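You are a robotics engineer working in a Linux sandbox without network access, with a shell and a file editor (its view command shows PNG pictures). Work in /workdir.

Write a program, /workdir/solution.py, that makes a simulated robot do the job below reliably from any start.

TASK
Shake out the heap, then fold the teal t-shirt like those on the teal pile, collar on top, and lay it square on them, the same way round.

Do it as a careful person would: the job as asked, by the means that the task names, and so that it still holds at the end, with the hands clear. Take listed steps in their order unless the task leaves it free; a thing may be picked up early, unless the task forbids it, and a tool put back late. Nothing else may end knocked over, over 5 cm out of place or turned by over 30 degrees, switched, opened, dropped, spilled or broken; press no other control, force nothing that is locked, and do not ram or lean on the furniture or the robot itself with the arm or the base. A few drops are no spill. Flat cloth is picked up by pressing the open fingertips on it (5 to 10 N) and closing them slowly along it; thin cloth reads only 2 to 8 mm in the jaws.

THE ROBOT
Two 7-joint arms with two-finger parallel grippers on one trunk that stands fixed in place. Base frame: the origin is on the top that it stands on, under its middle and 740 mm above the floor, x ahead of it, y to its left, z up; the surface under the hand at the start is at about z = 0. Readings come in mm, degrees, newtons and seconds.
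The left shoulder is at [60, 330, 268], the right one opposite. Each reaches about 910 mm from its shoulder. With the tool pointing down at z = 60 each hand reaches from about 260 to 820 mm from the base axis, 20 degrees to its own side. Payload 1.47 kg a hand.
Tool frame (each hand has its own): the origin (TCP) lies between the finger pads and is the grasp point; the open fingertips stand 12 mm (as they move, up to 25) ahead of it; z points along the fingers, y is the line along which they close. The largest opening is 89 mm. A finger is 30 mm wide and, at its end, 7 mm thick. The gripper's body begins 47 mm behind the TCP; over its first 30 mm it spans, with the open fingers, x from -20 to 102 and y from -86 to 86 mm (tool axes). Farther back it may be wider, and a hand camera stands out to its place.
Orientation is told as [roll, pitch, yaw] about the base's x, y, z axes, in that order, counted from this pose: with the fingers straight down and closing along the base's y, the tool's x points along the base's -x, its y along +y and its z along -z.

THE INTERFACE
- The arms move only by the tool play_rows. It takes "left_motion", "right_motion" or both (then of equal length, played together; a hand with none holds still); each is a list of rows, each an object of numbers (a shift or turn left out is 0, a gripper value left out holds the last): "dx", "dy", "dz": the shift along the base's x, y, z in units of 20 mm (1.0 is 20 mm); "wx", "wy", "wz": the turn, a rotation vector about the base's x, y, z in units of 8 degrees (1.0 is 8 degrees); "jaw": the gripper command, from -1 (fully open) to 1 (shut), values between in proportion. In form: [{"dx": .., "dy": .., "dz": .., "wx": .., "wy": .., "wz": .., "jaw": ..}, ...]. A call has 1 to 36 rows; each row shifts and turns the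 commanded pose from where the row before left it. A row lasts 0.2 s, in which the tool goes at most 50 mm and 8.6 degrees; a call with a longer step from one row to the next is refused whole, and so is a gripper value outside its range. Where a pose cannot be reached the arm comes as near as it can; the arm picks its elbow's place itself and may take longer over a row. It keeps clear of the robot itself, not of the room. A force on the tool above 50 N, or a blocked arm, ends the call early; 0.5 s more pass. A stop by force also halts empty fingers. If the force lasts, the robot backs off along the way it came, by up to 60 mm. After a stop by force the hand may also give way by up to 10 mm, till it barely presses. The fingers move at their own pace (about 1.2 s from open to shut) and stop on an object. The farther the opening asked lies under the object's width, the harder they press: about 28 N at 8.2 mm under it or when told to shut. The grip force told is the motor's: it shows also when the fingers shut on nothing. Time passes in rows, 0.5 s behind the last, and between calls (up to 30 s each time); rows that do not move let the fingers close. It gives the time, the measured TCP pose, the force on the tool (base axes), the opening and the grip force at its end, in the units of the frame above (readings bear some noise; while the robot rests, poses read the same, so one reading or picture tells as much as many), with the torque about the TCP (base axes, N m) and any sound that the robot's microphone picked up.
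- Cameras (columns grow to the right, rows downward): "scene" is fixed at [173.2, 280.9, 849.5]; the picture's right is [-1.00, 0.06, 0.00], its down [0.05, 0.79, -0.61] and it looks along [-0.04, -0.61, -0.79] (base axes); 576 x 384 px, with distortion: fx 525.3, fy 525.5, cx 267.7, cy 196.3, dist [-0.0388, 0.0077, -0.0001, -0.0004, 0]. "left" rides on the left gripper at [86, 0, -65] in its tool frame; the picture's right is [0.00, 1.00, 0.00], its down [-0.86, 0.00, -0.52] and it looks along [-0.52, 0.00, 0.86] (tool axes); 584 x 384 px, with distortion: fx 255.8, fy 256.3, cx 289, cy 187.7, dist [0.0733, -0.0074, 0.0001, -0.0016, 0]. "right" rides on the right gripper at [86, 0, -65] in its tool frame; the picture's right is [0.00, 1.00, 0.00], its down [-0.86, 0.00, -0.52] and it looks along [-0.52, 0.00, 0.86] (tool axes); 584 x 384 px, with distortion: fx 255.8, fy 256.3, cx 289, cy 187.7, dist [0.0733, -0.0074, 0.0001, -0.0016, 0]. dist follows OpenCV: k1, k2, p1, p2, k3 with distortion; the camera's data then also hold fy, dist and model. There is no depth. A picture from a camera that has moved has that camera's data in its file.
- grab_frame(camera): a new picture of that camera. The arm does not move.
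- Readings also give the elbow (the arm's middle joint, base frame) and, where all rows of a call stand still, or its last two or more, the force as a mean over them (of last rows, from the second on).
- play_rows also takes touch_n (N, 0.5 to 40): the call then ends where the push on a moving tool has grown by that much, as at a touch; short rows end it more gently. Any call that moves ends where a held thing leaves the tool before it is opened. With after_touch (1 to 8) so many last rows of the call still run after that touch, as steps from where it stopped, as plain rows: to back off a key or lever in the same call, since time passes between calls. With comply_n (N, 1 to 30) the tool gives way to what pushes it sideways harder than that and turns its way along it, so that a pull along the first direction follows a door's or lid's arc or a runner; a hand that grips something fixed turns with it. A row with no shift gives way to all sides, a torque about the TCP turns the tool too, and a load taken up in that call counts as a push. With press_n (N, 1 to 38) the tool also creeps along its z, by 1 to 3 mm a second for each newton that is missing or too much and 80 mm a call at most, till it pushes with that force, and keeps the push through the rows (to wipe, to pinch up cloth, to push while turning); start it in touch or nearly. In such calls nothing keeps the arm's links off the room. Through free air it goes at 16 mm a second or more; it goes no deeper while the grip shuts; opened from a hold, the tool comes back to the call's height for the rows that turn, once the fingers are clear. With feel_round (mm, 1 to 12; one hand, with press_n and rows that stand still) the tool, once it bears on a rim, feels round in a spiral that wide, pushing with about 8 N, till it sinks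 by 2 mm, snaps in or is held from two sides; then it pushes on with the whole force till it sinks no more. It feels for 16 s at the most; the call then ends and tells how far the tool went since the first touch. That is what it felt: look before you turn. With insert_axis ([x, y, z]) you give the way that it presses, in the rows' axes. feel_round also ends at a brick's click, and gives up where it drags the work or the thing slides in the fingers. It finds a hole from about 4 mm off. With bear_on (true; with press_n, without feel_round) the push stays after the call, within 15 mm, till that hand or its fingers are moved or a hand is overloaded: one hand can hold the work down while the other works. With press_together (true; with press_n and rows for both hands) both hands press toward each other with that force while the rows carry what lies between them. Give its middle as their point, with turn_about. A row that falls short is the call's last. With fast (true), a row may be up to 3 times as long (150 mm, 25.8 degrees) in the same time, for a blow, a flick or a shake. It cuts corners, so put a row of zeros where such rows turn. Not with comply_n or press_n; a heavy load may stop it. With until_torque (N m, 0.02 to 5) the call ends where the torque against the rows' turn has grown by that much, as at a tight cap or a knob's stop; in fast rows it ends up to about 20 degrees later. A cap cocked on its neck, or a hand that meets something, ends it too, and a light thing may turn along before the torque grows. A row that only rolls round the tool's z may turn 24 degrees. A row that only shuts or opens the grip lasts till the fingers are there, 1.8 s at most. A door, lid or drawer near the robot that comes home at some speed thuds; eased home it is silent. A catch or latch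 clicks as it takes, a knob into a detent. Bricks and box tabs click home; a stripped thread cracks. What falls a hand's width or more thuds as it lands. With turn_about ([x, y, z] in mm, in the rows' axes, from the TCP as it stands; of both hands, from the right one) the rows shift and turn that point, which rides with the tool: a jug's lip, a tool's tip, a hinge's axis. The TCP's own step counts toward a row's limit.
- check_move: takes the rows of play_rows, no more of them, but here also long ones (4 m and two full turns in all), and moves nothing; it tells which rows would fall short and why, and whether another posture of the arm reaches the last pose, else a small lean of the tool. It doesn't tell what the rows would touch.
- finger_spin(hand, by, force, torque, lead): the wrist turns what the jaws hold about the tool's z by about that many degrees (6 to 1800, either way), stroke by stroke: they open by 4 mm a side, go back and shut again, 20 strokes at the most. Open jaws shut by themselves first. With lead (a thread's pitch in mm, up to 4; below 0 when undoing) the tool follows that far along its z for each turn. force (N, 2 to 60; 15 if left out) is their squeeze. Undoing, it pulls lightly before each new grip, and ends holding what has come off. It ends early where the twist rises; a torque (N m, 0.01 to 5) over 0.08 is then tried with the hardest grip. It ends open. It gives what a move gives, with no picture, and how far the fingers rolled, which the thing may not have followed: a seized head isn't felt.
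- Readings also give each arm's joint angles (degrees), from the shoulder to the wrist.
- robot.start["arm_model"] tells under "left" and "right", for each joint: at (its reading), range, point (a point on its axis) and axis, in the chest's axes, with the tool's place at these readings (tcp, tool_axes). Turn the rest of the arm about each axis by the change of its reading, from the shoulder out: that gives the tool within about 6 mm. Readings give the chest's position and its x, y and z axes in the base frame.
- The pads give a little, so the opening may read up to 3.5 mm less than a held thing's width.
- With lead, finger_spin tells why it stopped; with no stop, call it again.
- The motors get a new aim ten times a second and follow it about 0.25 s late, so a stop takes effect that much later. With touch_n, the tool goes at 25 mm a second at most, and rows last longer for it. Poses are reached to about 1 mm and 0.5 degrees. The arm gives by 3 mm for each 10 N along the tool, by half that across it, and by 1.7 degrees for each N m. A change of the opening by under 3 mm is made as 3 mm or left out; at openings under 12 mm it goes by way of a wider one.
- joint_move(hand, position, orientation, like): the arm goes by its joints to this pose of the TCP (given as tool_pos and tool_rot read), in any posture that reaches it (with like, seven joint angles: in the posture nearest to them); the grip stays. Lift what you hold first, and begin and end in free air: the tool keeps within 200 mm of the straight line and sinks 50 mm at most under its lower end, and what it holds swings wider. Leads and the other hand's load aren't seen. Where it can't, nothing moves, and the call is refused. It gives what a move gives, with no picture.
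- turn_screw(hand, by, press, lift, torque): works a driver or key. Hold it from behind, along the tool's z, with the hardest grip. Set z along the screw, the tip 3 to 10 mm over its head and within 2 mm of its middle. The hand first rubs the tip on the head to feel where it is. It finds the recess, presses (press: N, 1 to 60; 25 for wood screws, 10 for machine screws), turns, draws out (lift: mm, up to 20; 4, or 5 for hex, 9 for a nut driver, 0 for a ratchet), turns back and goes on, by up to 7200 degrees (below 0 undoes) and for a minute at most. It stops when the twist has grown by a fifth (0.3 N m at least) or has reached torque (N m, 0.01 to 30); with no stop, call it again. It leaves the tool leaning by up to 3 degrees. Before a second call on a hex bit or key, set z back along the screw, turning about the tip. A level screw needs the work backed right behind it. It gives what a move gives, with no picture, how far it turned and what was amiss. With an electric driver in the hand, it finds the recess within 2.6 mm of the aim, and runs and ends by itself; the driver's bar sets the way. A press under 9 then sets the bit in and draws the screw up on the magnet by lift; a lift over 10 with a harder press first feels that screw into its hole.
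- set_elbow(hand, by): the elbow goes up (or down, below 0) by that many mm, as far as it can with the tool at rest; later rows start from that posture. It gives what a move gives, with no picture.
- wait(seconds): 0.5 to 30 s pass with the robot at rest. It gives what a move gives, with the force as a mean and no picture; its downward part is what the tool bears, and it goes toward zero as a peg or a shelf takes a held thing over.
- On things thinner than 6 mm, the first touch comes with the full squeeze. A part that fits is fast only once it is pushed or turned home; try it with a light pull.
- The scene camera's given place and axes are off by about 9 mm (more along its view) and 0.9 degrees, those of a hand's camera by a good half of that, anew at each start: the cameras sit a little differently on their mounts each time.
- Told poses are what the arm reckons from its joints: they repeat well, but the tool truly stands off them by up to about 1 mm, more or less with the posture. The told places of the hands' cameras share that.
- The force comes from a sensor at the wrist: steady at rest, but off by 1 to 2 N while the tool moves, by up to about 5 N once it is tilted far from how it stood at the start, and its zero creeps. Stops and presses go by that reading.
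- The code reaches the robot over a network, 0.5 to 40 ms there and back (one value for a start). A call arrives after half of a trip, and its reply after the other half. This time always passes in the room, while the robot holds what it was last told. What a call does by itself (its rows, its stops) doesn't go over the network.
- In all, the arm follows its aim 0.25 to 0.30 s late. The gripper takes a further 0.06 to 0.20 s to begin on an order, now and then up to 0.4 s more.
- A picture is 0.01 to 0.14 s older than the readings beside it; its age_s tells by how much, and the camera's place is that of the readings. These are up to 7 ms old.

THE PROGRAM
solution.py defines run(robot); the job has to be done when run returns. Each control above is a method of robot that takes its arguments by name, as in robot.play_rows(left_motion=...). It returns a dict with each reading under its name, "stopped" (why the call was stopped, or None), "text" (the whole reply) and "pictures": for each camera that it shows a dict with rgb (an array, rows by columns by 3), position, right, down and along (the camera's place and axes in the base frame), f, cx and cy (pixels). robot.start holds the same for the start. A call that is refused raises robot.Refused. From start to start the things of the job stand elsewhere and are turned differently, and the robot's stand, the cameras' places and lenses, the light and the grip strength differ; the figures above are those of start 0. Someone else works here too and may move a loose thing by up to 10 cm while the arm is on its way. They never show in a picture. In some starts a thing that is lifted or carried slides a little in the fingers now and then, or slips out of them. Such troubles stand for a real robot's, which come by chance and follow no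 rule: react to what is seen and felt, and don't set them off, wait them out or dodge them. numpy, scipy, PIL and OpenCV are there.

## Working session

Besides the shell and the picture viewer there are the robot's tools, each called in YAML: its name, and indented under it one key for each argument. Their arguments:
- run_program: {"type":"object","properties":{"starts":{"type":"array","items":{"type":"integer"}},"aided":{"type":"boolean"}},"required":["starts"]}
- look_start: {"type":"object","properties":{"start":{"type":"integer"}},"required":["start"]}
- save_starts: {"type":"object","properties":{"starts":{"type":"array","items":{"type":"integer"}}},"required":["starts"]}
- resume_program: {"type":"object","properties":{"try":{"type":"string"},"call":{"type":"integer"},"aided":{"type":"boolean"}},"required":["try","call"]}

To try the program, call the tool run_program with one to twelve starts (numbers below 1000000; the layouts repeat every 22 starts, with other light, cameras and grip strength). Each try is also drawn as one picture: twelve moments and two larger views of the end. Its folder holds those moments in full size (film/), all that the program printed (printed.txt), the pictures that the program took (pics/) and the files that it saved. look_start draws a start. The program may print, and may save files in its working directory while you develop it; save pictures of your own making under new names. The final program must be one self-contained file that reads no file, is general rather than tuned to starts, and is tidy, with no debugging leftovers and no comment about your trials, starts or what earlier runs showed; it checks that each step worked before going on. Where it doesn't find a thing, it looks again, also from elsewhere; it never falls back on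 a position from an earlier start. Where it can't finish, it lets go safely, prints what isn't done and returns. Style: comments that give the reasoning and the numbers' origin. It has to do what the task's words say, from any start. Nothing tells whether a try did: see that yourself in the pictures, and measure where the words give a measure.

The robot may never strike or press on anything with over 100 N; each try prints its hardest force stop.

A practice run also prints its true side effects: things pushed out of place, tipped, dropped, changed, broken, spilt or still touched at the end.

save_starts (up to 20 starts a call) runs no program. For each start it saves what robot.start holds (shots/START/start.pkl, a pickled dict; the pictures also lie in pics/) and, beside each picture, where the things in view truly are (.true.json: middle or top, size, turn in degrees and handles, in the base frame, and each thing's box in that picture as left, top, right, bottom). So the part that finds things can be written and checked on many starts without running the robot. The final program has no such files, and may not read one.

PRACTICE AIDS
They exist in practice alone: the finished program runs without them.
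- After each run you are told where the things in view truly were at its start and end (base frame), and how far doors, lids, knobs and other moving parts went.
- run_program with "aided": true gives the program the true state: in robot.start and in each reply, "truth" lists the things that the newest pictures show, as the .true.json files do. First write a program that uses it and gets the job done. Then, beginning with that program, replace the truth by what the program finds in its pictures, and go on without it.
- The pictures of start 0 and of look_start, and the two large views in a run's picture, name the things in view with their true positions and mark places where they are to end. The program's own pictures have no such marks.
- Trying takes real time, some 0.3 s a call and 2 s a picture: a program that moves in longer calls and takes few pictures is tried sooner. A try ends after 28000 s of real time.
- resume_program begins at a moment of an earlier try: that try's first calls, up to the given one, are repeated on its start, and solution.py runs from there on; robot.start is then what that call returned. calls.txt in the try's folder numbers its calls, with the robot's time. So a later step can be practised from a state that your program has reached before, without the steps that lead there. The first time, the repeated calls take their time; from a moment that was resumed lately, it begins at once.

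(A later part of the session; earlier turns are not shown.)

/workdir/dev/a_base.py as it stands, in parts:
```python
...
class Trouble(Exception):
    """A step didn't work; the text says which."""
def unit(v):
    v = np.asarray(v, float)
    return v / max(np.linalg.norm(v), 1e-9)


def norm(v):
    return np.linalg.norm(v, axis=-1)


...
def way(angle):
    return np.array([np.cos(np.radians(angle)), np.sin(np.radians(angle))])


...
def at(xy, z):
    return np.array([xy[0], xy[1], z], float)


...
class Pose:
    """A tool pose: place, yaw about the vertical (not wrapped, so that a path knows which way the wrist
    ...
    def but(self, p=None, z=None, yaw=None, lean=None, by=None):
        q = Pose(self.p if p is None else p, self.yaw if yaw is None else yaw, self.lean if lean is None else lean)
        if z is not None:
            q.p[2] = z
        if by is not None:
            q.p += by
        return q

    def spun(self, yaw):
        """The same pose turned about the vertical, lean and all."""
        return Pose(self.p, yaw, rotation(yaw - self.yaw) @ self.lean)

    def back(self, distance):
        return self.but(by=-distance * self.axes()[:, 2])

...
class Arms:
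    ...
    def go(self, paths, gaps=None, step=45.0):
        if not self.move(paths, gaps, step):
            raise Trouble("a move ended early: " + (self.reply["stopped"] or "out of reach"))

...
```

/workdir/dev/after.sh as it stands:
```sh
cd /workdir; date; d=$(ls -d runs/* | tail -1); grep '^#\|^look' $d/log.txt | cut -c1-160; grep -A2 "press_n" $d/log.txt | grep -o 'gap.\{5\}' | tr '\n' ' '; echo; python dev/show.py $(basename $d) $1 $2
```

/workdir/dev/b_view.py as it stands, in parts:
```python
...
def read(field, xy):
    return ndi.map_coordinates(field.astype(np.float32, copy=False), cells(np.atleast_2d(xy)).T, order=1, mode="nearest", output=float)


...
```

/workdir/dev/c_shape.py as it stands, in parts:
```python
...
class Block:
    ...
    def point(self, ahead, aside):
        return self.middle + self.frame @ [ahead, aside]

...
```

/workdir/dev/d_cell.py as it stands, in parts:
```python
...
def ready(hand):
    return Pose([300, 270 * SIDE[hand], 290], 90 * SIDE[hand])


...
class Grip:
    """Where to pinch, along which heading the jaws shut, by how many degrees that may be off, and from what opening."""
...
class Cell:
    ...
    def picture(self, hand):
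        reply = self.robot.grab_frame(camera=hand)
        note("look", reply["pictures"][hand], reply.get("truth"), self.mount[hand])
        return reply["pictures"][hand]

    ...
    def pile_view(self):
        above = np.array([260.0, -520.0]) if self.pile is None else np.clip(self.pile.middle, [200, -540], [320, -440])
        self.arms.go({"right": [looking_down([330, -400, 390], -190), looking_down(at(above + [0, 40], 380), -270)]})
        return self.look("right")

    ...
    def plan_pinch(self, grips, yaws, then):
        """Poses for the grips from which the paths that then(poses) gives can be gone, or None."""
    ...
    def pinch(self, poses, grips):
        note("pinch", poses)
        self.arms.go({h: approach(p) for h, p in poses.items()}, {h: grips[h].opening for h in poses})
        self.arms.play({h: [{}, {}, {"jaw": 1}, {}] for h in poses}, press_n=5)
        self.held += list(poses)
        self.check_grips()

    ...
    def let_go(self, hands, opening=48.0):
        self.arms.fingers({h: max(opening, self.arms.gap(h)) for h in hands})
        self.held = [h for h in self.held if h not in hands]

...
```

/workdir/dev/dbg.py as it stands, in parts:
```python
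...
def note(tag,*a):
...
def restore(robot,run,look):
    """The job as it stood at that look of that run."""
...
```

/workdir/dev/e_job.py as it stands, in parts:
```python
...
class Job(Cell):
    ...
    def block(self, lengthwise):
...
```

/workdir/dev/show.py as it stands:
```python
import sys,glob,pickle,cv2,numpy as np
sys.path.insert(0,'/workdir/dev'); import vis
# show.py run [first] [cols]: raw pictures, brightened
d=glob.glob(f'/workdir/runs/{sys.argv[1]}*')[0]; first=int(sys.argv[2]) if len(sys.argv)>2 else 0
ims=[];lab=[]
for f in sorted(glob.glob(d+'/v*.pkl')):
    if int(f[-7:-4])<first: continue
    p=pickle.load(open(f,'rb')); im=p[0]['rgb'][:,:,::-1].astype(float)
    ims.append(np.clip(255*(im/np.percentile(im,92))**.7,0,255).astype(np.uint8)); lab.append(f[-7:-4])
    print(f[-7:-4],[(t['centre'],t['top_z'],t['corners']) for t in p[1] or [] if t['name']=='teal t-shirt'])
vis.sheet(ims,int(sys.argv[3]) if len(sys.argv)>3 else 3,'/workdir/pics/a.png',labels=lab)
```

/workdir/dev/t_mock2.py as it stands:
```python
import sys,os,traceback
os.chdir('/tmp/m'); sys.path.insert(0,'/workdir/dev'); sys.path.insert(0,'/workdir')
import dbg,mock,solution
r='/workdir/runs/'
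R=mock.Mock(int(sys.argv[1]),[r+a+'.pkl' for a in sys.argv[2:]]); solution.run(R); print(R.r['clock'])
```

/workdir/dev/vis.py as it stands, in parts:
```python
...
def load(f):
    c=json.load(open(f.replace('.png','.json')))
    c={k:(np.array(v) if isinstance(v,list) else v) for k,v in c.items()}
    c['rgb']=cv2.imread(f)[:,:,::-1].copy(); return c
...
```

View /workdir/start0/pics/000_scene.png

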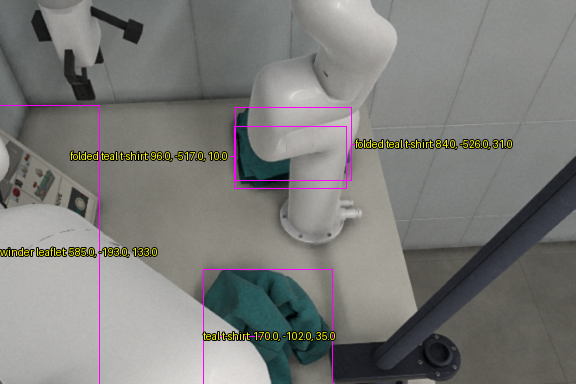

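```bash
cd /workdir; python dev/story.py 013 0,2,3 -s 2.6 -c 9; cp pics/a.png pics/s1.png; python dev/story.py 013 5,7,9 -s 2.6 -c 9; cp pics/a.png pics/s2.png; python dev/story.py 013 10,12,14,16 -s 2.6 -c 9; cp pics/a.png pics/s3.png; cat dev/vis.py | head -50
```

```text
import numpy as np, cv2, json, glob, os
def load(f):
    c=json.load(open(f.replace('.png','.json')))
    c={k:(np.array(v) if isinstance(v,list) else v) for k,v in c.items()}
    c['rgb']=cv2.imread(f)[:,:,::-1].copy(); return c
def project(c,P):
    d=np.asarray(P,float)-c['position']
    z=d@c['along']; x=d@c['right']/z; y=d@c['down']/z
    k1,k2,p1,p2,k3=c['dist']; r2=x*x+y*y; g=1+k1*r2+k2*r2*r2+k3*r2**3
    u=(x*g+2*p1*x*y+p2*(r2+2*x*x))*c['f']+c['cx']; v=(y*g+p1*(r2+2*y*y)+2*p2*x*y)*c['fy']+c['cy']
    bad=(z<=0)|(r2>3.2)
    return np.stack([np.where(bad,-1e4,u),np.where(bad,-1e4,v)],-1)
def ortho(c,z=0,x=(-200,700),y=(-800,550),s=1.5,grid=True):
    xs=np.arange(x[1],x[0],-s); ys=np.arange(y[1],y[0],-s)
    X,Y=np.meshgrid(xs,ys,indexing='ij')
    uv=project(c,np.stack([X,Y,np.full_like(X,z)],-1)).astype(np.float32)
    im=cv2.remap(c['rgb'][:,:,::-1].copy(),uv[...,0],uv[...,1],cv2.INTER_CUBIC)
    if grid:
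        for gx in range(-200,801,100):
            r=int((x[1]-gx)/s)
            if 0<=r<im.shape[0]: im[r,::4]=(0,0,255); cv2.putText(im,str(gx),(0,r),0,.4,(0,0,255))
        for gy in range(-900,701,100):
            r=int((y[1]-gy)/s)
            if 0<=r<im.shape[1]: im[::4,r]=(0,0,255); cv2.putText(im,str(gy),(r,12),0,.4,(0,0,255))
    return im
def sheet(ims,cols,out,w=None,labels=None):
    if w: ims=[cv2.resize(i,(w,int(i.shape[0]*w/i.shape[1])),interpolation=cv2.INTER_AREA if w<i.shape[1] else cv2.INTER_CUBIC) for i in ims]
    H=max(i.shape[0] for i in ims);W=max(i.shape[1] for i in ims)
    rows=(len(ims)+cols-1)//cols
    S=np.zeros((rows*H,cols*W,3),np.uint8)
    for k,i in enumerate(ims):
        if i.ndim==2: i=cv2.cvtColor(i,cv2.COLOR_GRAY2BGR)
        r,c=divmod(k,cols); S[r*H:r*H+i.shape[0],c*W:c*W+i.shape[1]]=i
        if labels: cv2.putText(S,labels[k],(c*W+3,r*H+16),0,.55,(0,255,255),2)
    cv2.imwrite(out,S)
if __name__=='__main__':
    import sys
    run=glob.glob(f'/workdir/runs/{sys.argv[1]}*')[0]
    lo=int(sys.argv[2]) if len(sys.argv)>2 else 1; hi=int(sys.argv[3]) if len(sys.argv)>3 else 9999
    cols=int(sys.argv[4]) if len(sys.argv)>4 else 3
    fs=[f for f in sorted(glob.glob(run+'/pics/*.png')) if lo<=int(os.path.basename(f).split('_')[0])<=hi]
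    sheet([cv2.imread(f) for f in fs],cols,'/workdir/pics/a.png',w=min(584,1600//cols),labels=[os.path.basename(f)[:-4] for f in fs])
    print(len(fs))
```

View /workdir/pics/s1.png

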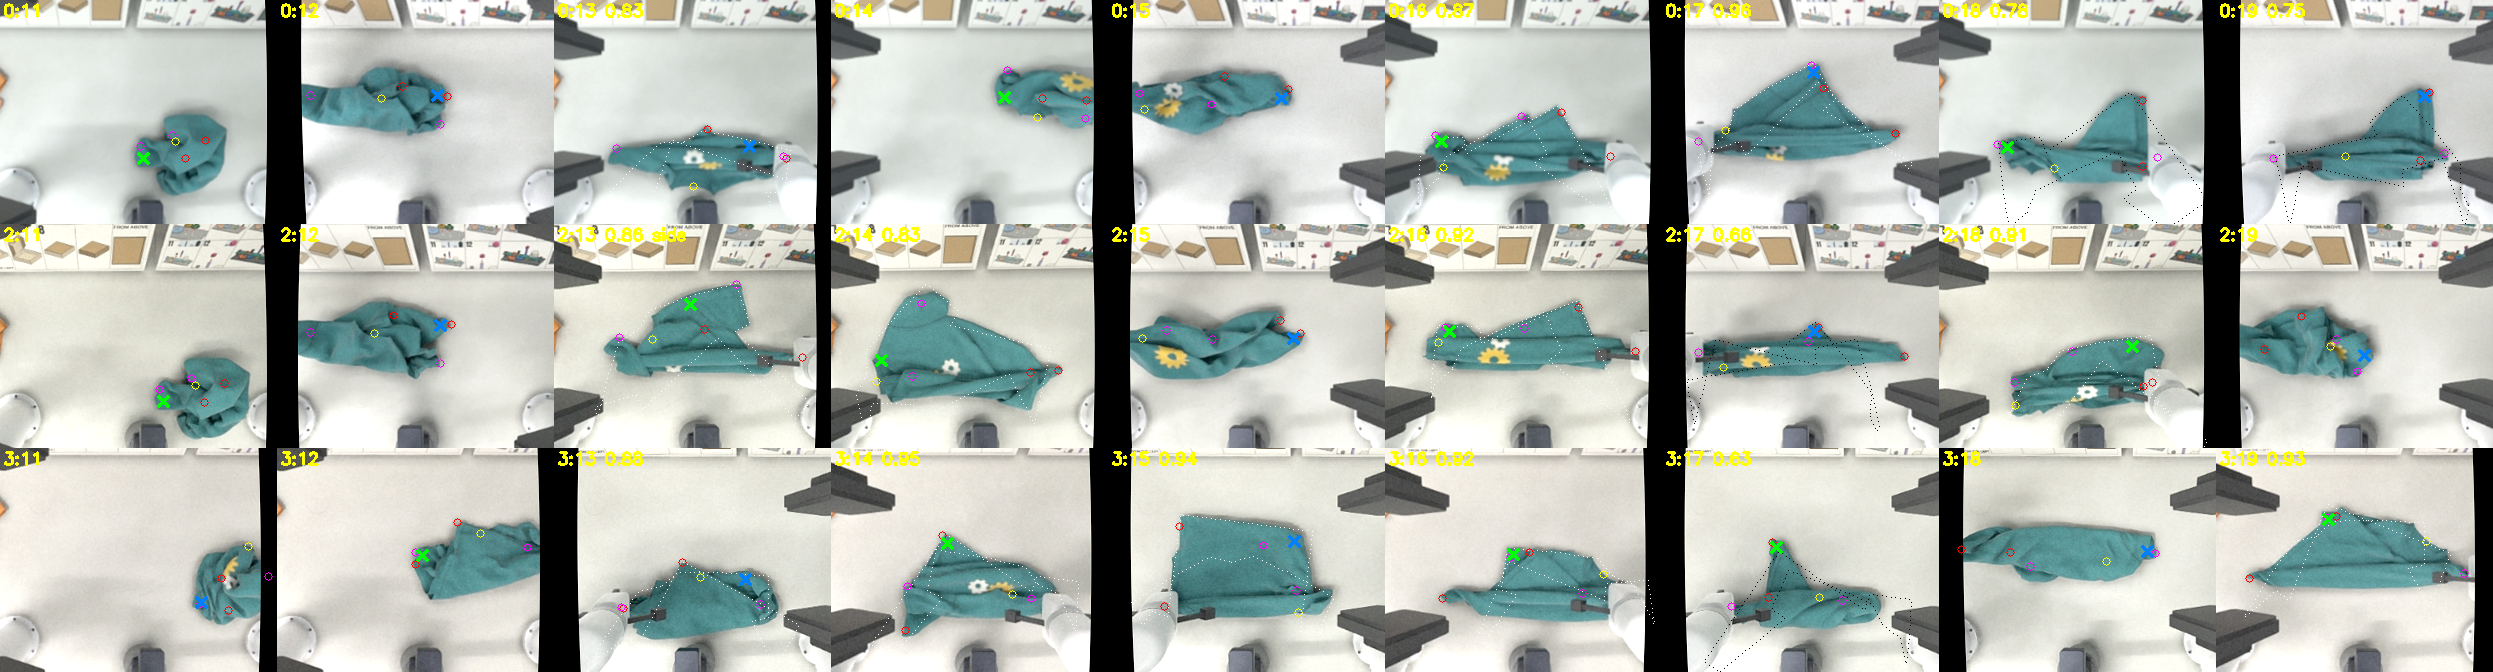

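View /workdir/pics/s2.png

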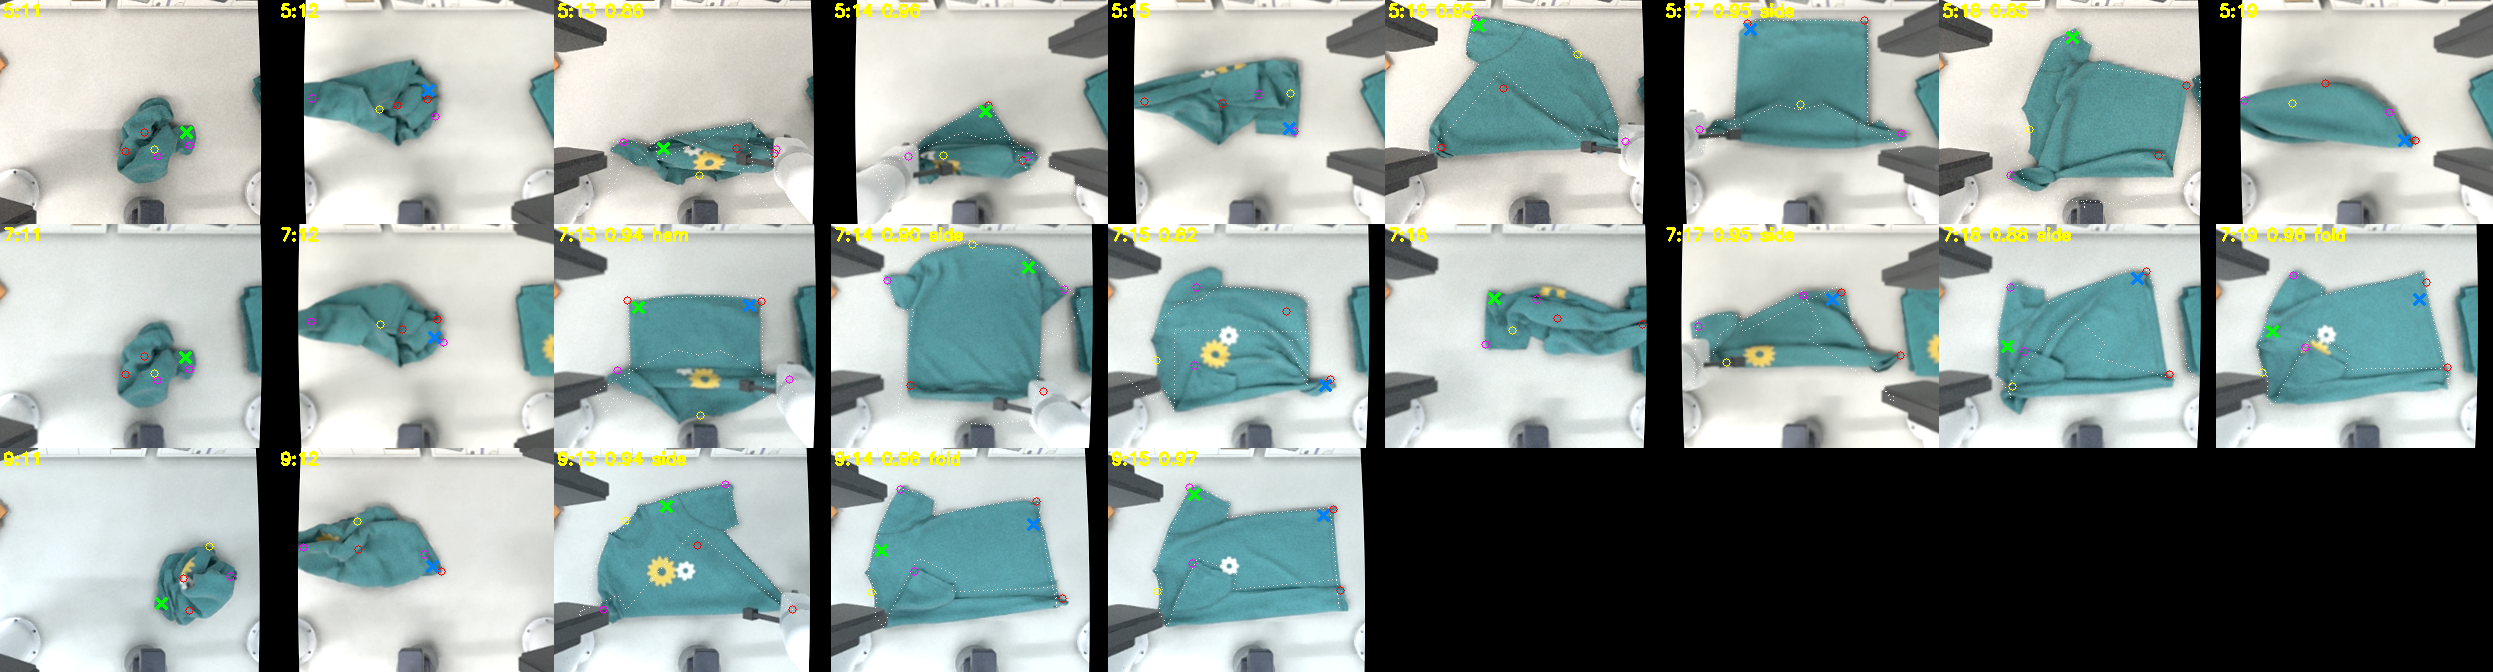

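View /workdir/pics/s3.png

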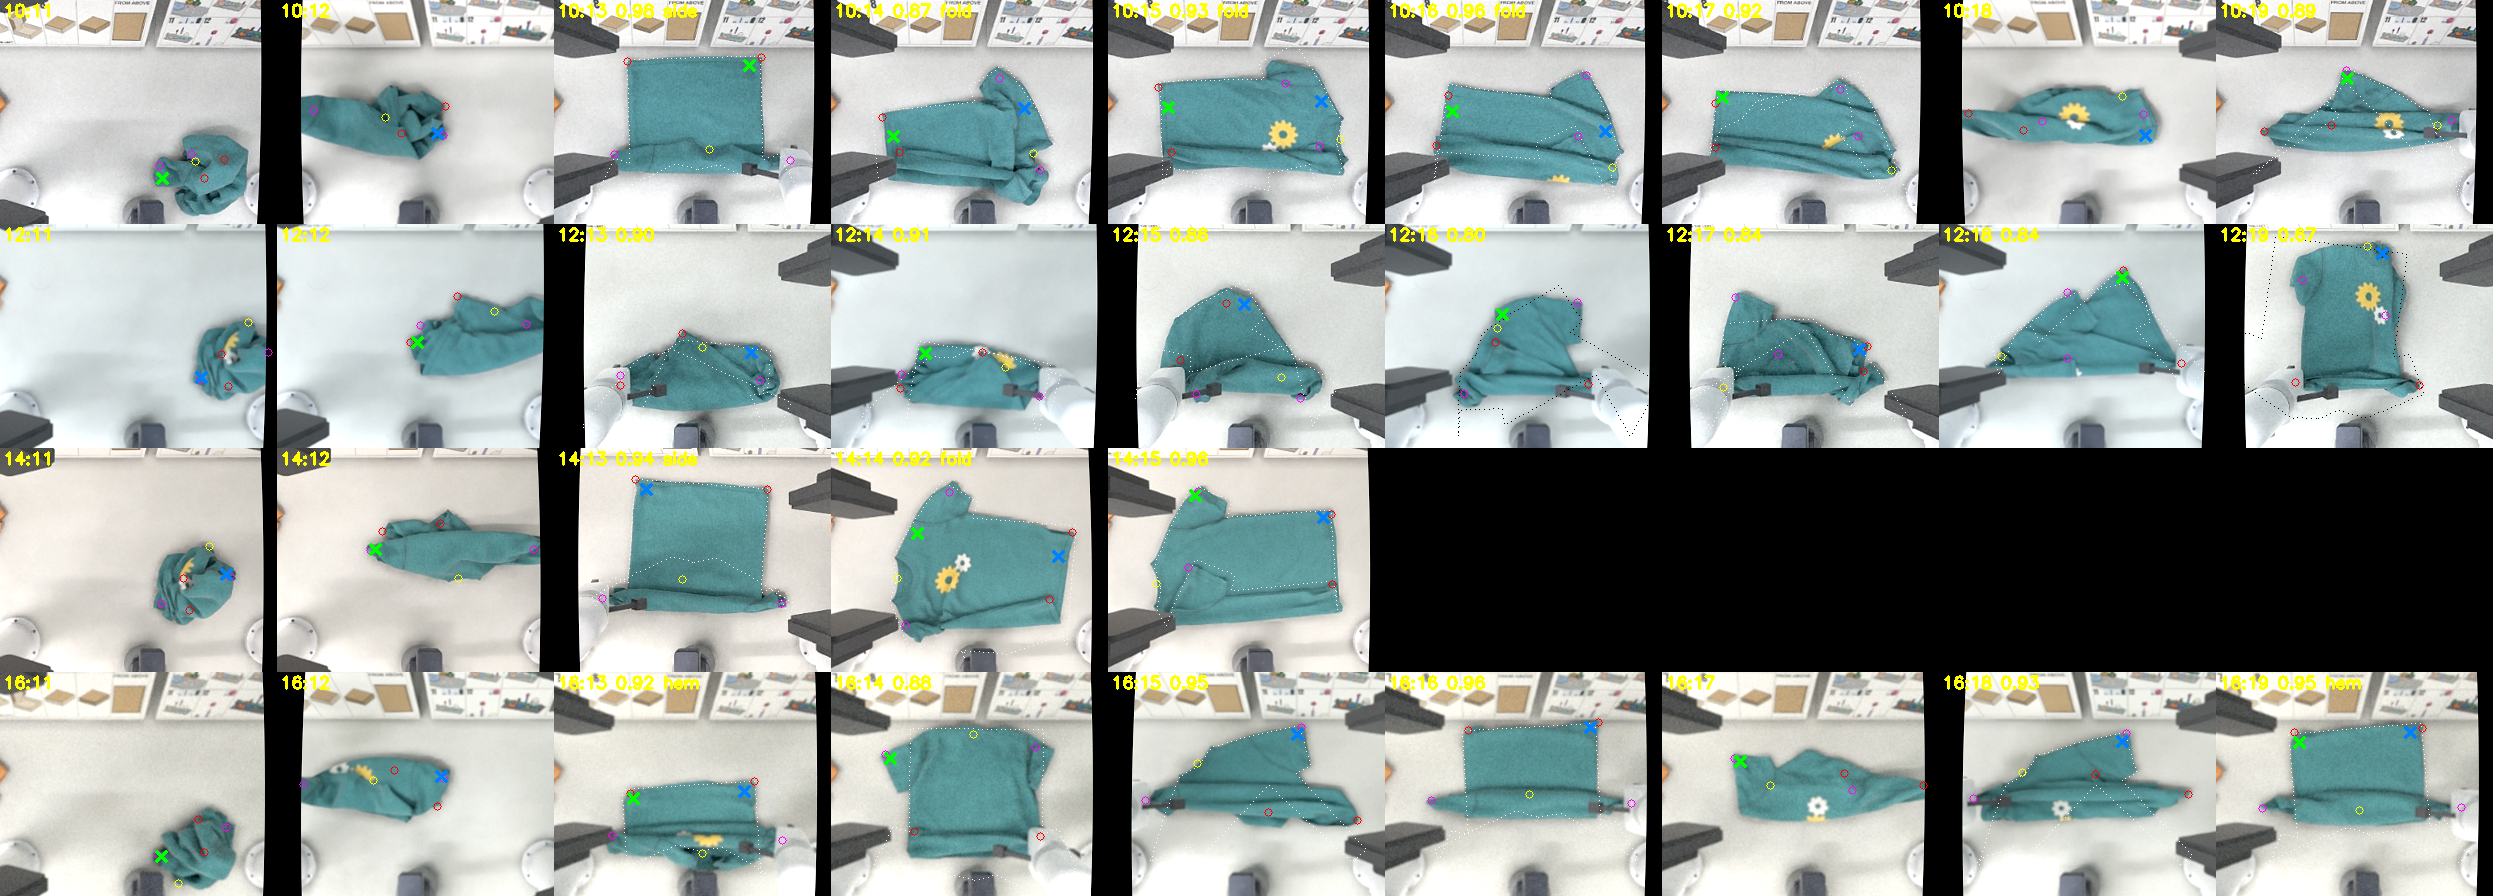

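```bash
cd /workdir; cat > solution.py <<'EOF'
import sys; sys.path.insert(0,'/workdir/dev')
import dbg
from e_job import *
def tow(self, b, pile, L=140, lift=135):
    arms=self.arms
    spot=b.point(20-b.size[0]/2,0); end=pile.point(20-b.size[0]/2,0)
    p0=spot+L*way(b.heading); p3=end+L*way(pile.heading)
    c=np.array([p0,p0-200*way(b.heading),p3+230*way(pile.heading),p3])
    t=np.linspace(0,1,201)[:,None]
    P=(1-t)**3*c[0]+3*t*(1-t)**2*c[1]+3*t*t*(1-t)*c[2]+t**3*c[3]
    T=np.gradient(P,axis=0); T/=norm(T)[:,None]
    G=P+L*T; H=np.degrees(np.unwrap(np.arctan2(-T[:,1],-T[:,0])))
    s=np.r_[0,np.cumsum(norm(np.diff(G,axis=0)))]
    idx=[int(np.searchsorted(s,v)) for v in np.linspace(15,s[-1]-.01,22)]
    note('tow',np.c_[G,H,s][idx].round())
    grips = {"right": Grip(spot, b.heading, 0, 60)}
    def paths(poses):
        a = poses["right"]; p=[]
        for i in idx:
            z=np.interp(s[i],[0,15,150,s[-1]-60,s[-1]],[45,55,lift,lift-15,76])
            q=a.spun(a.yaw+H[i]-H[0]).but(p=at(G[i],z))
            r=G[i]-arms.foot['right']
            need=np.degrees(np.arcsin(np.clip((235-norm(r))/269,-.35,.5)))
            lean=20*way(H[i]); excess=need-lean@(-unit(r))
            q.lean=lean-max(0,excess)*unit(r)
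            p.append(q)
        return {"right": p+[p[-1].back(70)]}
    poses = self.plan_pinch(grips, {"right": -180}, paths)
    if not poses: raise Trouble("the arm can't carry the shirt")
    self.pinch(poses, grips)
    path = paths(poses)["right"]
    arms.go({"right": path[:13]}, step=20)
    self.picture("left")
    arms.go({"right": path[13:-1]}, step=20)
    self.picture("left")
    self.let_go(["right"], 40)
    arms.go({"right": [path[-1], path[-1].but(z=280)]})
def run(robot):
    job=dbg.restore(robot,'018_start14',16)
    try:
        b=job.block(90); pile=job.pile
        job.arms.go({'left':Pose([400,-130,470],90,(-8,-62))})
        tow(job,b,pile)
        job.arms.go({'left':ready('left')})
        plan = job.pile_view().plan(58.0)
    except Trouble as e: print(e)
EOF
mkdir -p /tmp/m; python dev/t_mock2.py 14 018_start14/v016 2>&1 | tail -5; grep -A24 '# tow' /tmp/m/log.txt; grep -n "can:\|pinch" /tmp/m/log.txt
```

```text
the arm can't carry the shirt
2.2
# tow [[ 308. -101.   93.   17.]
 [ 323. -136.   97.   55.]
 [ 336. -170.  100.   91.]
 [ 347. -202.  102.  125.]
 [ 359. -239.  104.  164.]
 [ 370. -273.  104.  199.]
 [ 379. -308.  105.  236.]
 [ 389. -343.  105.  272.]
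 [ 396. -378.  104.  308.]
 [ 403. -416.  103.  346.]
 [ 406. -449.  102.  380.]
 [ 406. -489.   99.  420.]
 [ 401. -522.   95.  454.]
 [ 387. -555.   89.  490.]
 [ 362. -582.   79.  526.]
 [ 326. -595.   67.  565.]
 [ 290. -594.   54.  601.]
 [ 257. -583.   41.  636.]
 [ 227. -564.   27.  672.]
 [ 198. -539.   14.  710.]
 [ 173. -515.    2.  745.]
 [ 145. -491.   -7.  781.]]
# can: hands too near
# can: hands too near
# can: hands too near
29:# can: hands too near
30:# can: hands too near
31:# can: hands too near
32:# can: hands too near
33:# can: hands too near
34:# can: hands too near
35:# can: hands too near
36:# can: hands too near
```

```bash
cd /workdir; sed -i "s/Pose(\[400,-130,470\],90,(-8,-62))/Pose([380,110,400],90,(-3,-75))/" solution.py; python dev/t_mock2.py 14 018_start14/v016 2>&1 | tail -5;  grep -n "can:\|pinch" /tmp/m/log.txt
```

```text
30.9
29:# pinch {'right': <[301. -85.  31.] -180 [-0. -0.]>}
```

resume_program:
  try: "018_start14"
  call: 92
  aided: true

```text
start 14: the program ran to its end; ended at 233 s after 15 calls; force stops 0; side effects: bed towel was pushed out of place; picture: runs/021_start14/film.png
truly, at the start (base frame, mm): teal t-shirt middle [210.0, -127.0, 36.0], its own corners (two of the hem, then the upper outer ends) [[137.0, -123.0, 3.0], [222.0, -106.0, 20.0], [226.0, -228.0, 1.0], [156.0, -50.0, 1.0]], the middle of its top edge [303.0, -175.0, 3.0], 17% lying open; folded teal t-shirt middle [243.0, -501.0, 31.0], turned -97.0 degrees; towel middle [437.0, -28.0, 27.0], its own corners [[377.0, -28.0, 1.0], [439.0, -98.0, 19.0], [374.0, -50.0, 50.0], [443.0, 95.0, 1.0]], 22% lying open; folded teal t-shirt middle [252.0, -504.0, 10.0], turned -100.0 degrees; winder leaflet middle [635.0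, -243.0, 133.0], turned -90.0 degrees
truly, at the end (base frame, mm): teal t-shirt middle [228.0, -501.0, 54.0], its own corners (two of the hem, then the upper outer ends) [[349.0, -470.0, 52.0], [317.0, -615.0, 51.0], [294.0, -532.0, 48.0], [244.0, -509.0, 53.0]], the middle of its top edge [348.0, -491.0, 57.0], 28% lying open; towel middle [384.0, 451.0, 18.0], its own corners [[302.0, 485.0, 19.0], [366.0, 366.0, 10.0], [334.0, 425.0, 38.0], [412.0, 571.0, 1.0]], 26% lying open; folded teal t-shirt middle [229.0, -509.0, 31.0], turned -113.0 degrees; folded teal t-shirt middle [247.0, -506.0, 10.0], turned -105.0 degrees; box leaflet middle [635.0, 207.0, 133.0], turned -90.0 degrees
```

```bash
cd /workdir; sh dev/after.sh 16 2 | grep -v '^ \['
```

```text
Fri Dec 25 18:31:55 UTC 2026
look 16 c2 [[234, 125, 7], [408, 101, 15], [323, 76, 7], [306, 33, 11]] neck [260.0, 130.0, 4.0] 0.3
# block <[300.  12.] 89.0 [233. 225.] 0.97 8> [-33.1  35.3] 859
# tow [[ 306. -100.   92.   17.]
# pinch {'right': <[298. -85.  31.] -181 [-0.  0.]>}
look 17 c8 [[353, -344, 5], [518, -404, 15], [428, -410, 7], [408, -445, 28]] neck [382.0, -345.0, 2.0] 0.23
look 18 c10 [[349, -470, 52], [317, -615, 51], [294, -532, 48], [243, -509, 53]] neck [347.0, -492.0, 57.0] 0.27
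look 19 c15 [[349, -470, 52], [317, -615, 51], [294, -532, 48], [244, -509, 53]] neck [348.0, -491.0, 57.0] 0.28
gap 29.6 gap 7.6  
016 [([297.0, 9.0, 13.0], 38.0, [[198.0, -101.0, 19.0], [399.0, -101.0, 13.0], [421.0, 100.0, 31.0], [211.0, 147.0, 21.0]])]
017 [([400.0, -459.0, 49.0], 128.0, [[306.0, -546.0, 99.0], [461.0, -572.0, 83.0], [534.0, -419.0, 15.0], [322.0, -330.0, 16.0]])]
018 [([229.0, -501.0, 54.0], 89.0, [[109.0, -579.0, 44.0], [307.0, -642.0, 41.0], [358.0, -421.0, 37.0], [135.0, -396.0, 78.0]])]
019 [([228.0, -501.0, 54.0], 79.0, [[109.0, -579.0, 43.0], [307.0, -643.0, 40.0], [358.0, -422.0, 35.0], [130.0, -389.0, 63.0]])]
```

View /workdir/pics/a.png

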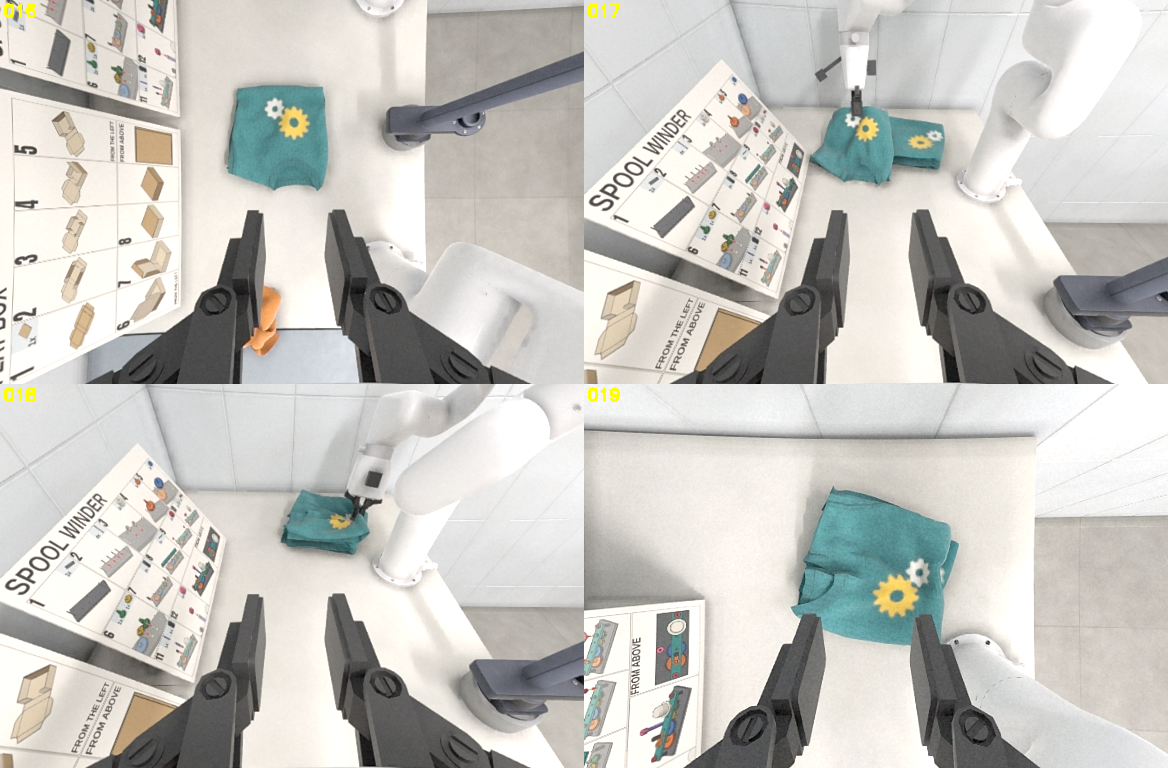

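```bash
cd /workdir; ls runs/017_start14 runs/018_start14 runs/015_start9| head -60; grep '^#\|^look' runs/017_start14/log.txt | cut -c1-200;  grep '^#\|^look' runs/015_start9/log.txt | cut -c1-200; python dev/orth.py 017:14:1,2 018:14:2 015:9:2,3 -s 0.9 -x 80,560 -y -290,290 -c 3 -z 10
```

```text
runs/015_start9:
calls.txt
film
film.png
printed.txt
solution.py

runs/017_start14:
calls.txt
film
film.png
l014.pkl
log.txt
pics
printed.txt
s014.pkl
s015.pkl
s016.pkl
s017.pkl
s018.pkl
s019.pkl
s020.pkl
solution.py
v014.pkl
v015.pkl
v016.pkl
v017.pkl
v018.pkl
v019.pkl
v020.pkl

runs/018_start14:
calls.txt
film
film.png
log.txt
pics
printed.txt
s015.pkl
s016.pkl
s017.pkl
s018.pkl
s019.pkl
s020.pkl
solution.py
v015.pkl
v016.pkl
v017.pkl
v018.pkl
v019.pkl
v020.pkl
look 14 c2 [[165, -197, 6], [341, -257, 7], [445, 61, 1], [98, 177, 28]] neck [222.0, 198.0, 2.0] 0.72
# lie area 126 print 2596.0 [168.2 189.2  16.4 -23.4   7.1] 0.915 [[211, 82], [128, 468]]
# spot [-112.  446.] [ 282.4 -221.4] [-14.3  18.1] 0.86
# spot [-112.   50.] [356.1 139. ] [ 26.7 -16. ] 0.97
# pinch {'left': <[356. 139.  31.] 85 [0. 0.]>, 'right': <[ 282. -221.   31.] -95 [-0. -0.]>}
look 15 c14 [[254, -230, 2], [352, -219, 2], [295, 162, 6], [353, 108, 7]] neck [264.0, 238.0, 2.0] 0.53
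# block <[297.   3.] 90.0 [464. 200.] 0.98 11> [87.5 32.4] 888
# pinch {'left': <[219.   7.  31.] 0 [0. 0.]>, 'right': <[375.   7.  31.] -180 [-0. -0.]>}
look 16 c23 [[246, -96, 2], [391, -71, 2], [322, -31, 12], [298, -7, 26]] neck [260.0, -46.0, 2.0] 0.3
# block <[303.  20.] 90.0 [231. 221.] 0.99 7> None 0
# pinch {'right': <[303. 113.  34.] -180 [-12.  -0.]>}
look 17 c30 [[354, -477, 108], [346, -590, 107], [345, -515, 173], [346, -498, 203]] neck [391.0, -531.0, 140.0] 0.1
look 18 c31 [[352, -473, 108], [344, -585, 107], [346, -514, 173], [346, -497, 203]] neck [392.0, -528.0, 140.0] 0.11
look 19 c36 [[319, -477, 48], [290, -597, 49], [257, -522, 52], [227, -496, 58]] neck [282.0, -538.0, 82.0] 0.24
# result [<[ 223. -506.] -9.0 [246. 199.] 0.97 6>] <[ 241. -502.] -7.1 [223. 198.] 0.98 4>
look 20 c37 [[319, -477, 48], [290, -597, 49], [257, -522, 52], [227, -496, 58]] neck [282.0, -538.0, 82.0] 0.24grep: runs/015_start9/log.txt: No such file or directory
```

View /workdir/pics/a.png

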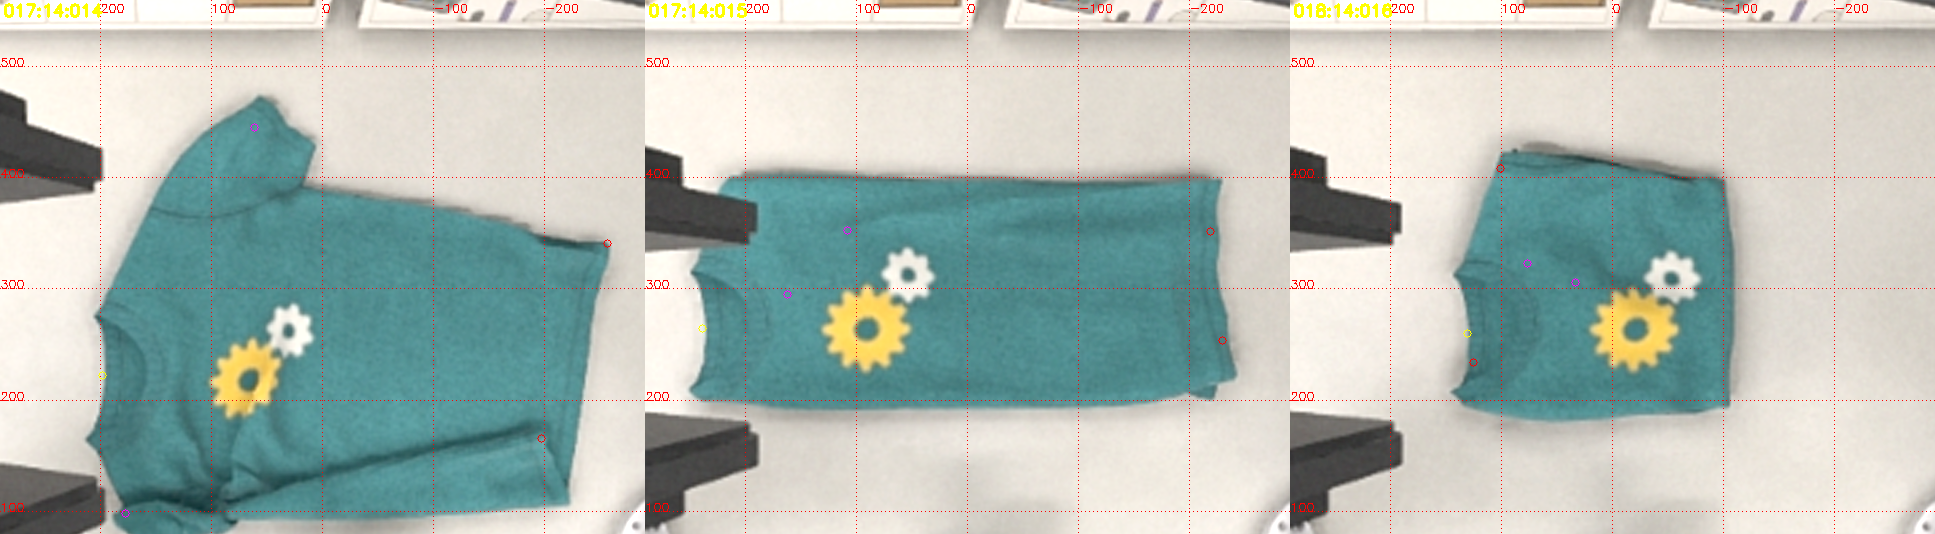

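```bash
cd /workdir; cp solution.py old/exp_021.py; cat > solution.py <<'EOF'
import sys; sys.path.insert(0,'/workdir/dev')
import dbg
from e_job import *
def drag(self, spot, across, marks, opening=60, yaw=-180):
    arms=self.arms; d=way(across)
    grips = {"right": Grip(spot, across, 0, opening)}
    def paths(poses):
        a = poses["right"]
        p=[a.but(p=at(spot+s*d,z),lean=a.lean-l*d) for s,z,l in marks]
        return {"right": p+[p[-1].back(70)]}
    poses = self.plan_pinch(grips, {"right": yaw}, paths)
    if not poses: raise Trouble("the arm can't carry the shirt")
    self.pinch(poses, grips)
    path = paths(poses)["right"]
    arms.go({"right": path[:-2]}, step=20)
    v=self.picture("left")
    arms.go({"right": path[-2:-1]}, step=20)
    self.let_go(["right"], 40)
    arms.go({"right": [path[-1], path[-1].but(z=280)]})
def run(robot):
    job=dbg.restore(robot,'018_start14',16)
    try:
        b=job.block(90); pile=job.pile
        drag(job,b.point(0,b.size[1]/2-22),b.heading+90,[(10,45,0),(55,50,0),(60,42,0)])
        b=job.block(90)
        drag(job,b.point(0,22-b.size[1]/2),b.heading-90,[(15,50,5),(110,125,15),(150,125,15),(170,42,15)])
        b=job.block(90)
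    except Trouble as e: print(e)
EOF
python dev/t_mock2.py 14 018_start14/v016 2>&1 | tail -5;  grep -n "can:\|pinch" /tmp/m/log.txt
```

```text
39.6
3:# pinch {'right': <[211.  11.  31.] -270 [-0.  0.]>}
35:# pinch {'right': <[391.  11.  31.] -270 [-0.  0.]>}
```

resume_program:
  try: "018_start14"
  call: 92
  aided: true

```text
start 14: the program ran to its end; ended at 241 s after 25 calls; force stops 0; side effects: bed towel was pushed out of place; picture: runs/022_start14/film.png
truly, at the start (base frame, mm): teal t-shirt middle [210.0, -127.0, 36.0], its own corners (two of the hem, then the upper outer ends) [[137.0, -123.0, 3.0], [222.0, -106.0, 20.0], [226.0, -228.0, 1.0], [156.0, -50.0, 1.0]], the middle of its top edge [303.0, -175.0, 3.0], 17% lying open; folded teal t-shirt middle [243.0, -501.0, 31.0], turned -97.0 degrees; towel middle [437.0, -28.0, 27.0], its own corners [[377.0, -28.0, 1.0], [439.0, -98.0, 19.0], [374.0, -50.0, 50.0], [443.0, 95.0, 1.0]], 22% lying open; folded teal t-shirt middle [252.0, -504.0, 10.0], turned -100.0 degrees; winder leaflet middle [635.0, -243.0, 133.0], turned -90.0 degrees
truly, at the end (base frame, mm): teal t-shirt middle [415.0, 5.0, 14.0], its own corners (two of the hem, then the upper outer ends) [[348.0, 121.0, 5.0], [521.0, 86.0, 6.0], [448.0, 72.0, 6.0], [427.0, 29.0, 11.0]], the middle of its top edge [377.0, 124.0, 3.0], 28% lying open; folded teal t-shirt middle [243.0, -501.0, 31.0], turned -97.0 degrees; folded teal t-shirt middle [252.0, -504.0, 10.0], turned -100.0 degrees; winder leaflet middle [635.0, -243.0, 133.0], turned -90.0 degrees
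```

```bash
cd /workdir; sh dev/after.sh 16 3 | grep -v '^ \['
```

```text
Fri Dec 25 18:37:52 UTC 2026
look 16 c2 [[234, 125, 7], [408, 101, 15], [323, 76, 7], [306, 33, 11]] neck [260.0, 130.0, 4.0] 0.3
# block <[300.  11.] 89.0 [233. 225.] 0.97 8> [-33.2  35.2] 859
# pinch {'right': <[210.  13.  31.] -91 [-0. -0.]>}
look 17 c7 [[160, 125, 6], [341, 97, 15], [255, 72, 6], [234, 31, 10]] neck [187.0, 128.0, 4.0] 0.28
look 18 c13 [[160, 126, 5], [339, 96, 15], [253, 73, 7], [233, 32, 11]] neck [187.0, 129.0, 3.0] 0.3
# block <[228.  10.] 90.0 [231. 231.] 0.96 9> [-30.5  45.3] 797
# pinch {'right': <[321.  10.  31.] -270 [-0.  0.]>}
look 19 c18 [[349, 121, 5], [506, 74, 76], [440, 71, 47], [418, 29, 31]] neck [382.0, 124.0, 12.0] 0.24
# can: right hand would fall short: row 1 (row 1: the arm is stretched; short by 19.0 mm and 0.0 degrees; another posture of the arm reaches the last pose)
look 20 c25 [[348, 121, 5], [521, 86, 6], [448, 72, 6], [427, 29, 11]] neck [377.0, 124.0, 3.0] 0.28
# block <[418.   7.] 90.0 [233. 214.] 0.96 13> [-31.1  31.3] 825
gap 29.6 gap 7.2  gap 29.6 gap 7.6  
016 [([297.0, 9.0, 13.0], 38.0, [[198.0, -101.0, 19.0], [399.0, -101.0, 13.0], [421.0, 100.0, 31.0], [211.0, 147.0, 21.0]])]
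017 [([225.0, 9.0, 15.0], 58.0, [[137.0, 140.0, 20.0], [117.0, -93.0, 20.0], [325.0, -101.0, 13.0], [360.0, 86.0, 17.0]])]
018 [([223.0, 9.0, 13.0], 43.0, [[116.0, -97.0, 12.0], [324.0, -101.0, 10.0], [358.0, 85.0, 17.0], [136.0, 144.0, 11.0]])]
019 [([407.0, 6.0, 41.0], 132.0, [[301.0, 110.0, 1.0], [324.0, -110.0, 12.0], [515.0, -71.0, 62.0], [511.0, 80.0, 106.0]])]
020 [([415.0, 5.0, 14.0], 46.0, [[328.0, 138.0, 12.0], [321.0, -109.0, 12.0], [523.0, -98.0, 12.0], [534.0, 89.0, 31.0]])]
```

View /workdir/pics/a.png

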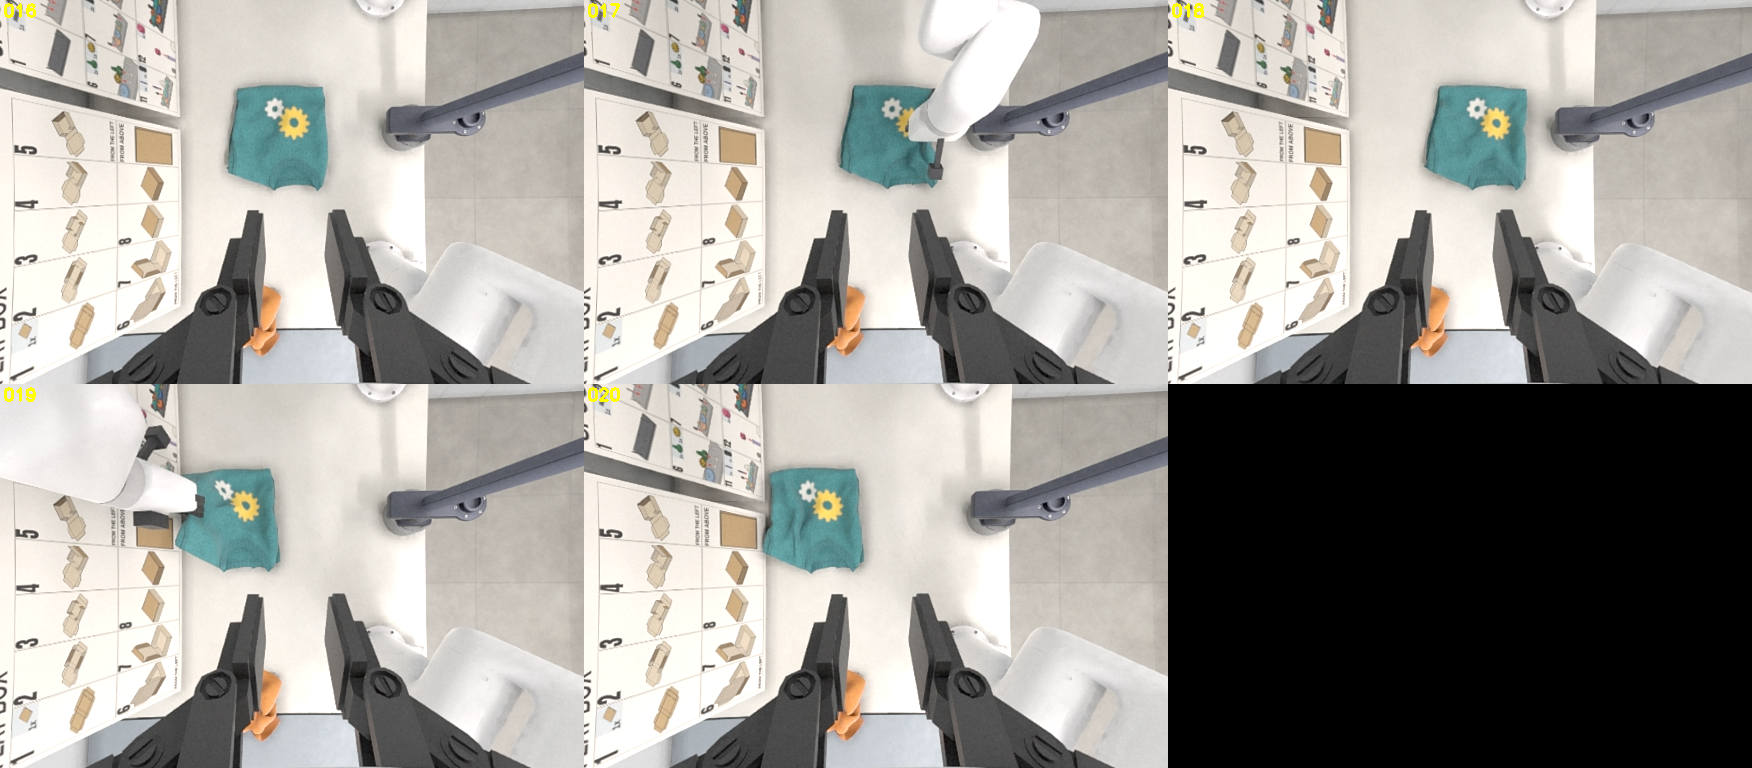

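```bash
cd /workdir; cp solution.py old/exp_022.py; cp old/exp_021.py solution.py; python - <<'EOF'
s=open('/workdir/solution.py').read()
s=s.replace("z=np.interp(s[i],[0,15,150,s[-1]-60,s[-1]],[45,55,lift,lift-15,76])","z=np.interp(s[i],[0,15,250,s[-1]-150,s[-1]-50,s[-1]],[45,55,lift,lift,140,76])")
s=s.replace("lift=135","lift=190").replace("L=140","L=125")
s=s.replace("""    self.picture("left")
    arms.go({"right": path[13:-1]}, step=20)""","""    self.picture("left")
    arms.go({"right": path[13:18]}, step=20)
    self.picture("left")
    arms.go({"right": path[18:-1]}, step=20)""").replace("path[:13]","path[:11]").replace("path[13:18]","path[11:14]}, step=20); self.picture('left'); arms.go({'right': path[14:18]")
open('/workdir/solution.py','w').write(s)
EOF
python dev/t_mock2.py 14 018_start14/v016 2>&1 | tail -5;  grep -n "can:\|pinch" /tmp/m/log.txt; cat > dev/slab.py <<'EOF'
import sys,glob,pickle
d=sorted(glob.glob('/workdir/runs/*'))[-1] if len(sys.argv)<2 else '/workdir/runs/'+sys.argv[1]
for f in sorted(glob.glob(d+'/v*.pkl')):
    t=pickle.load(open(f,'rb'))[1] or []
    print(f[-7:-4],[(q['centre'],q.get('yaw_deg',q.get('turn_deg',q.get('yaw')))) for q in t if q['name'].startswith('folded')])
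EOF
```

```text
32.8
29:# pinch {'right': <[301. -85.  31.] -180 [-0. -0.]>}
```

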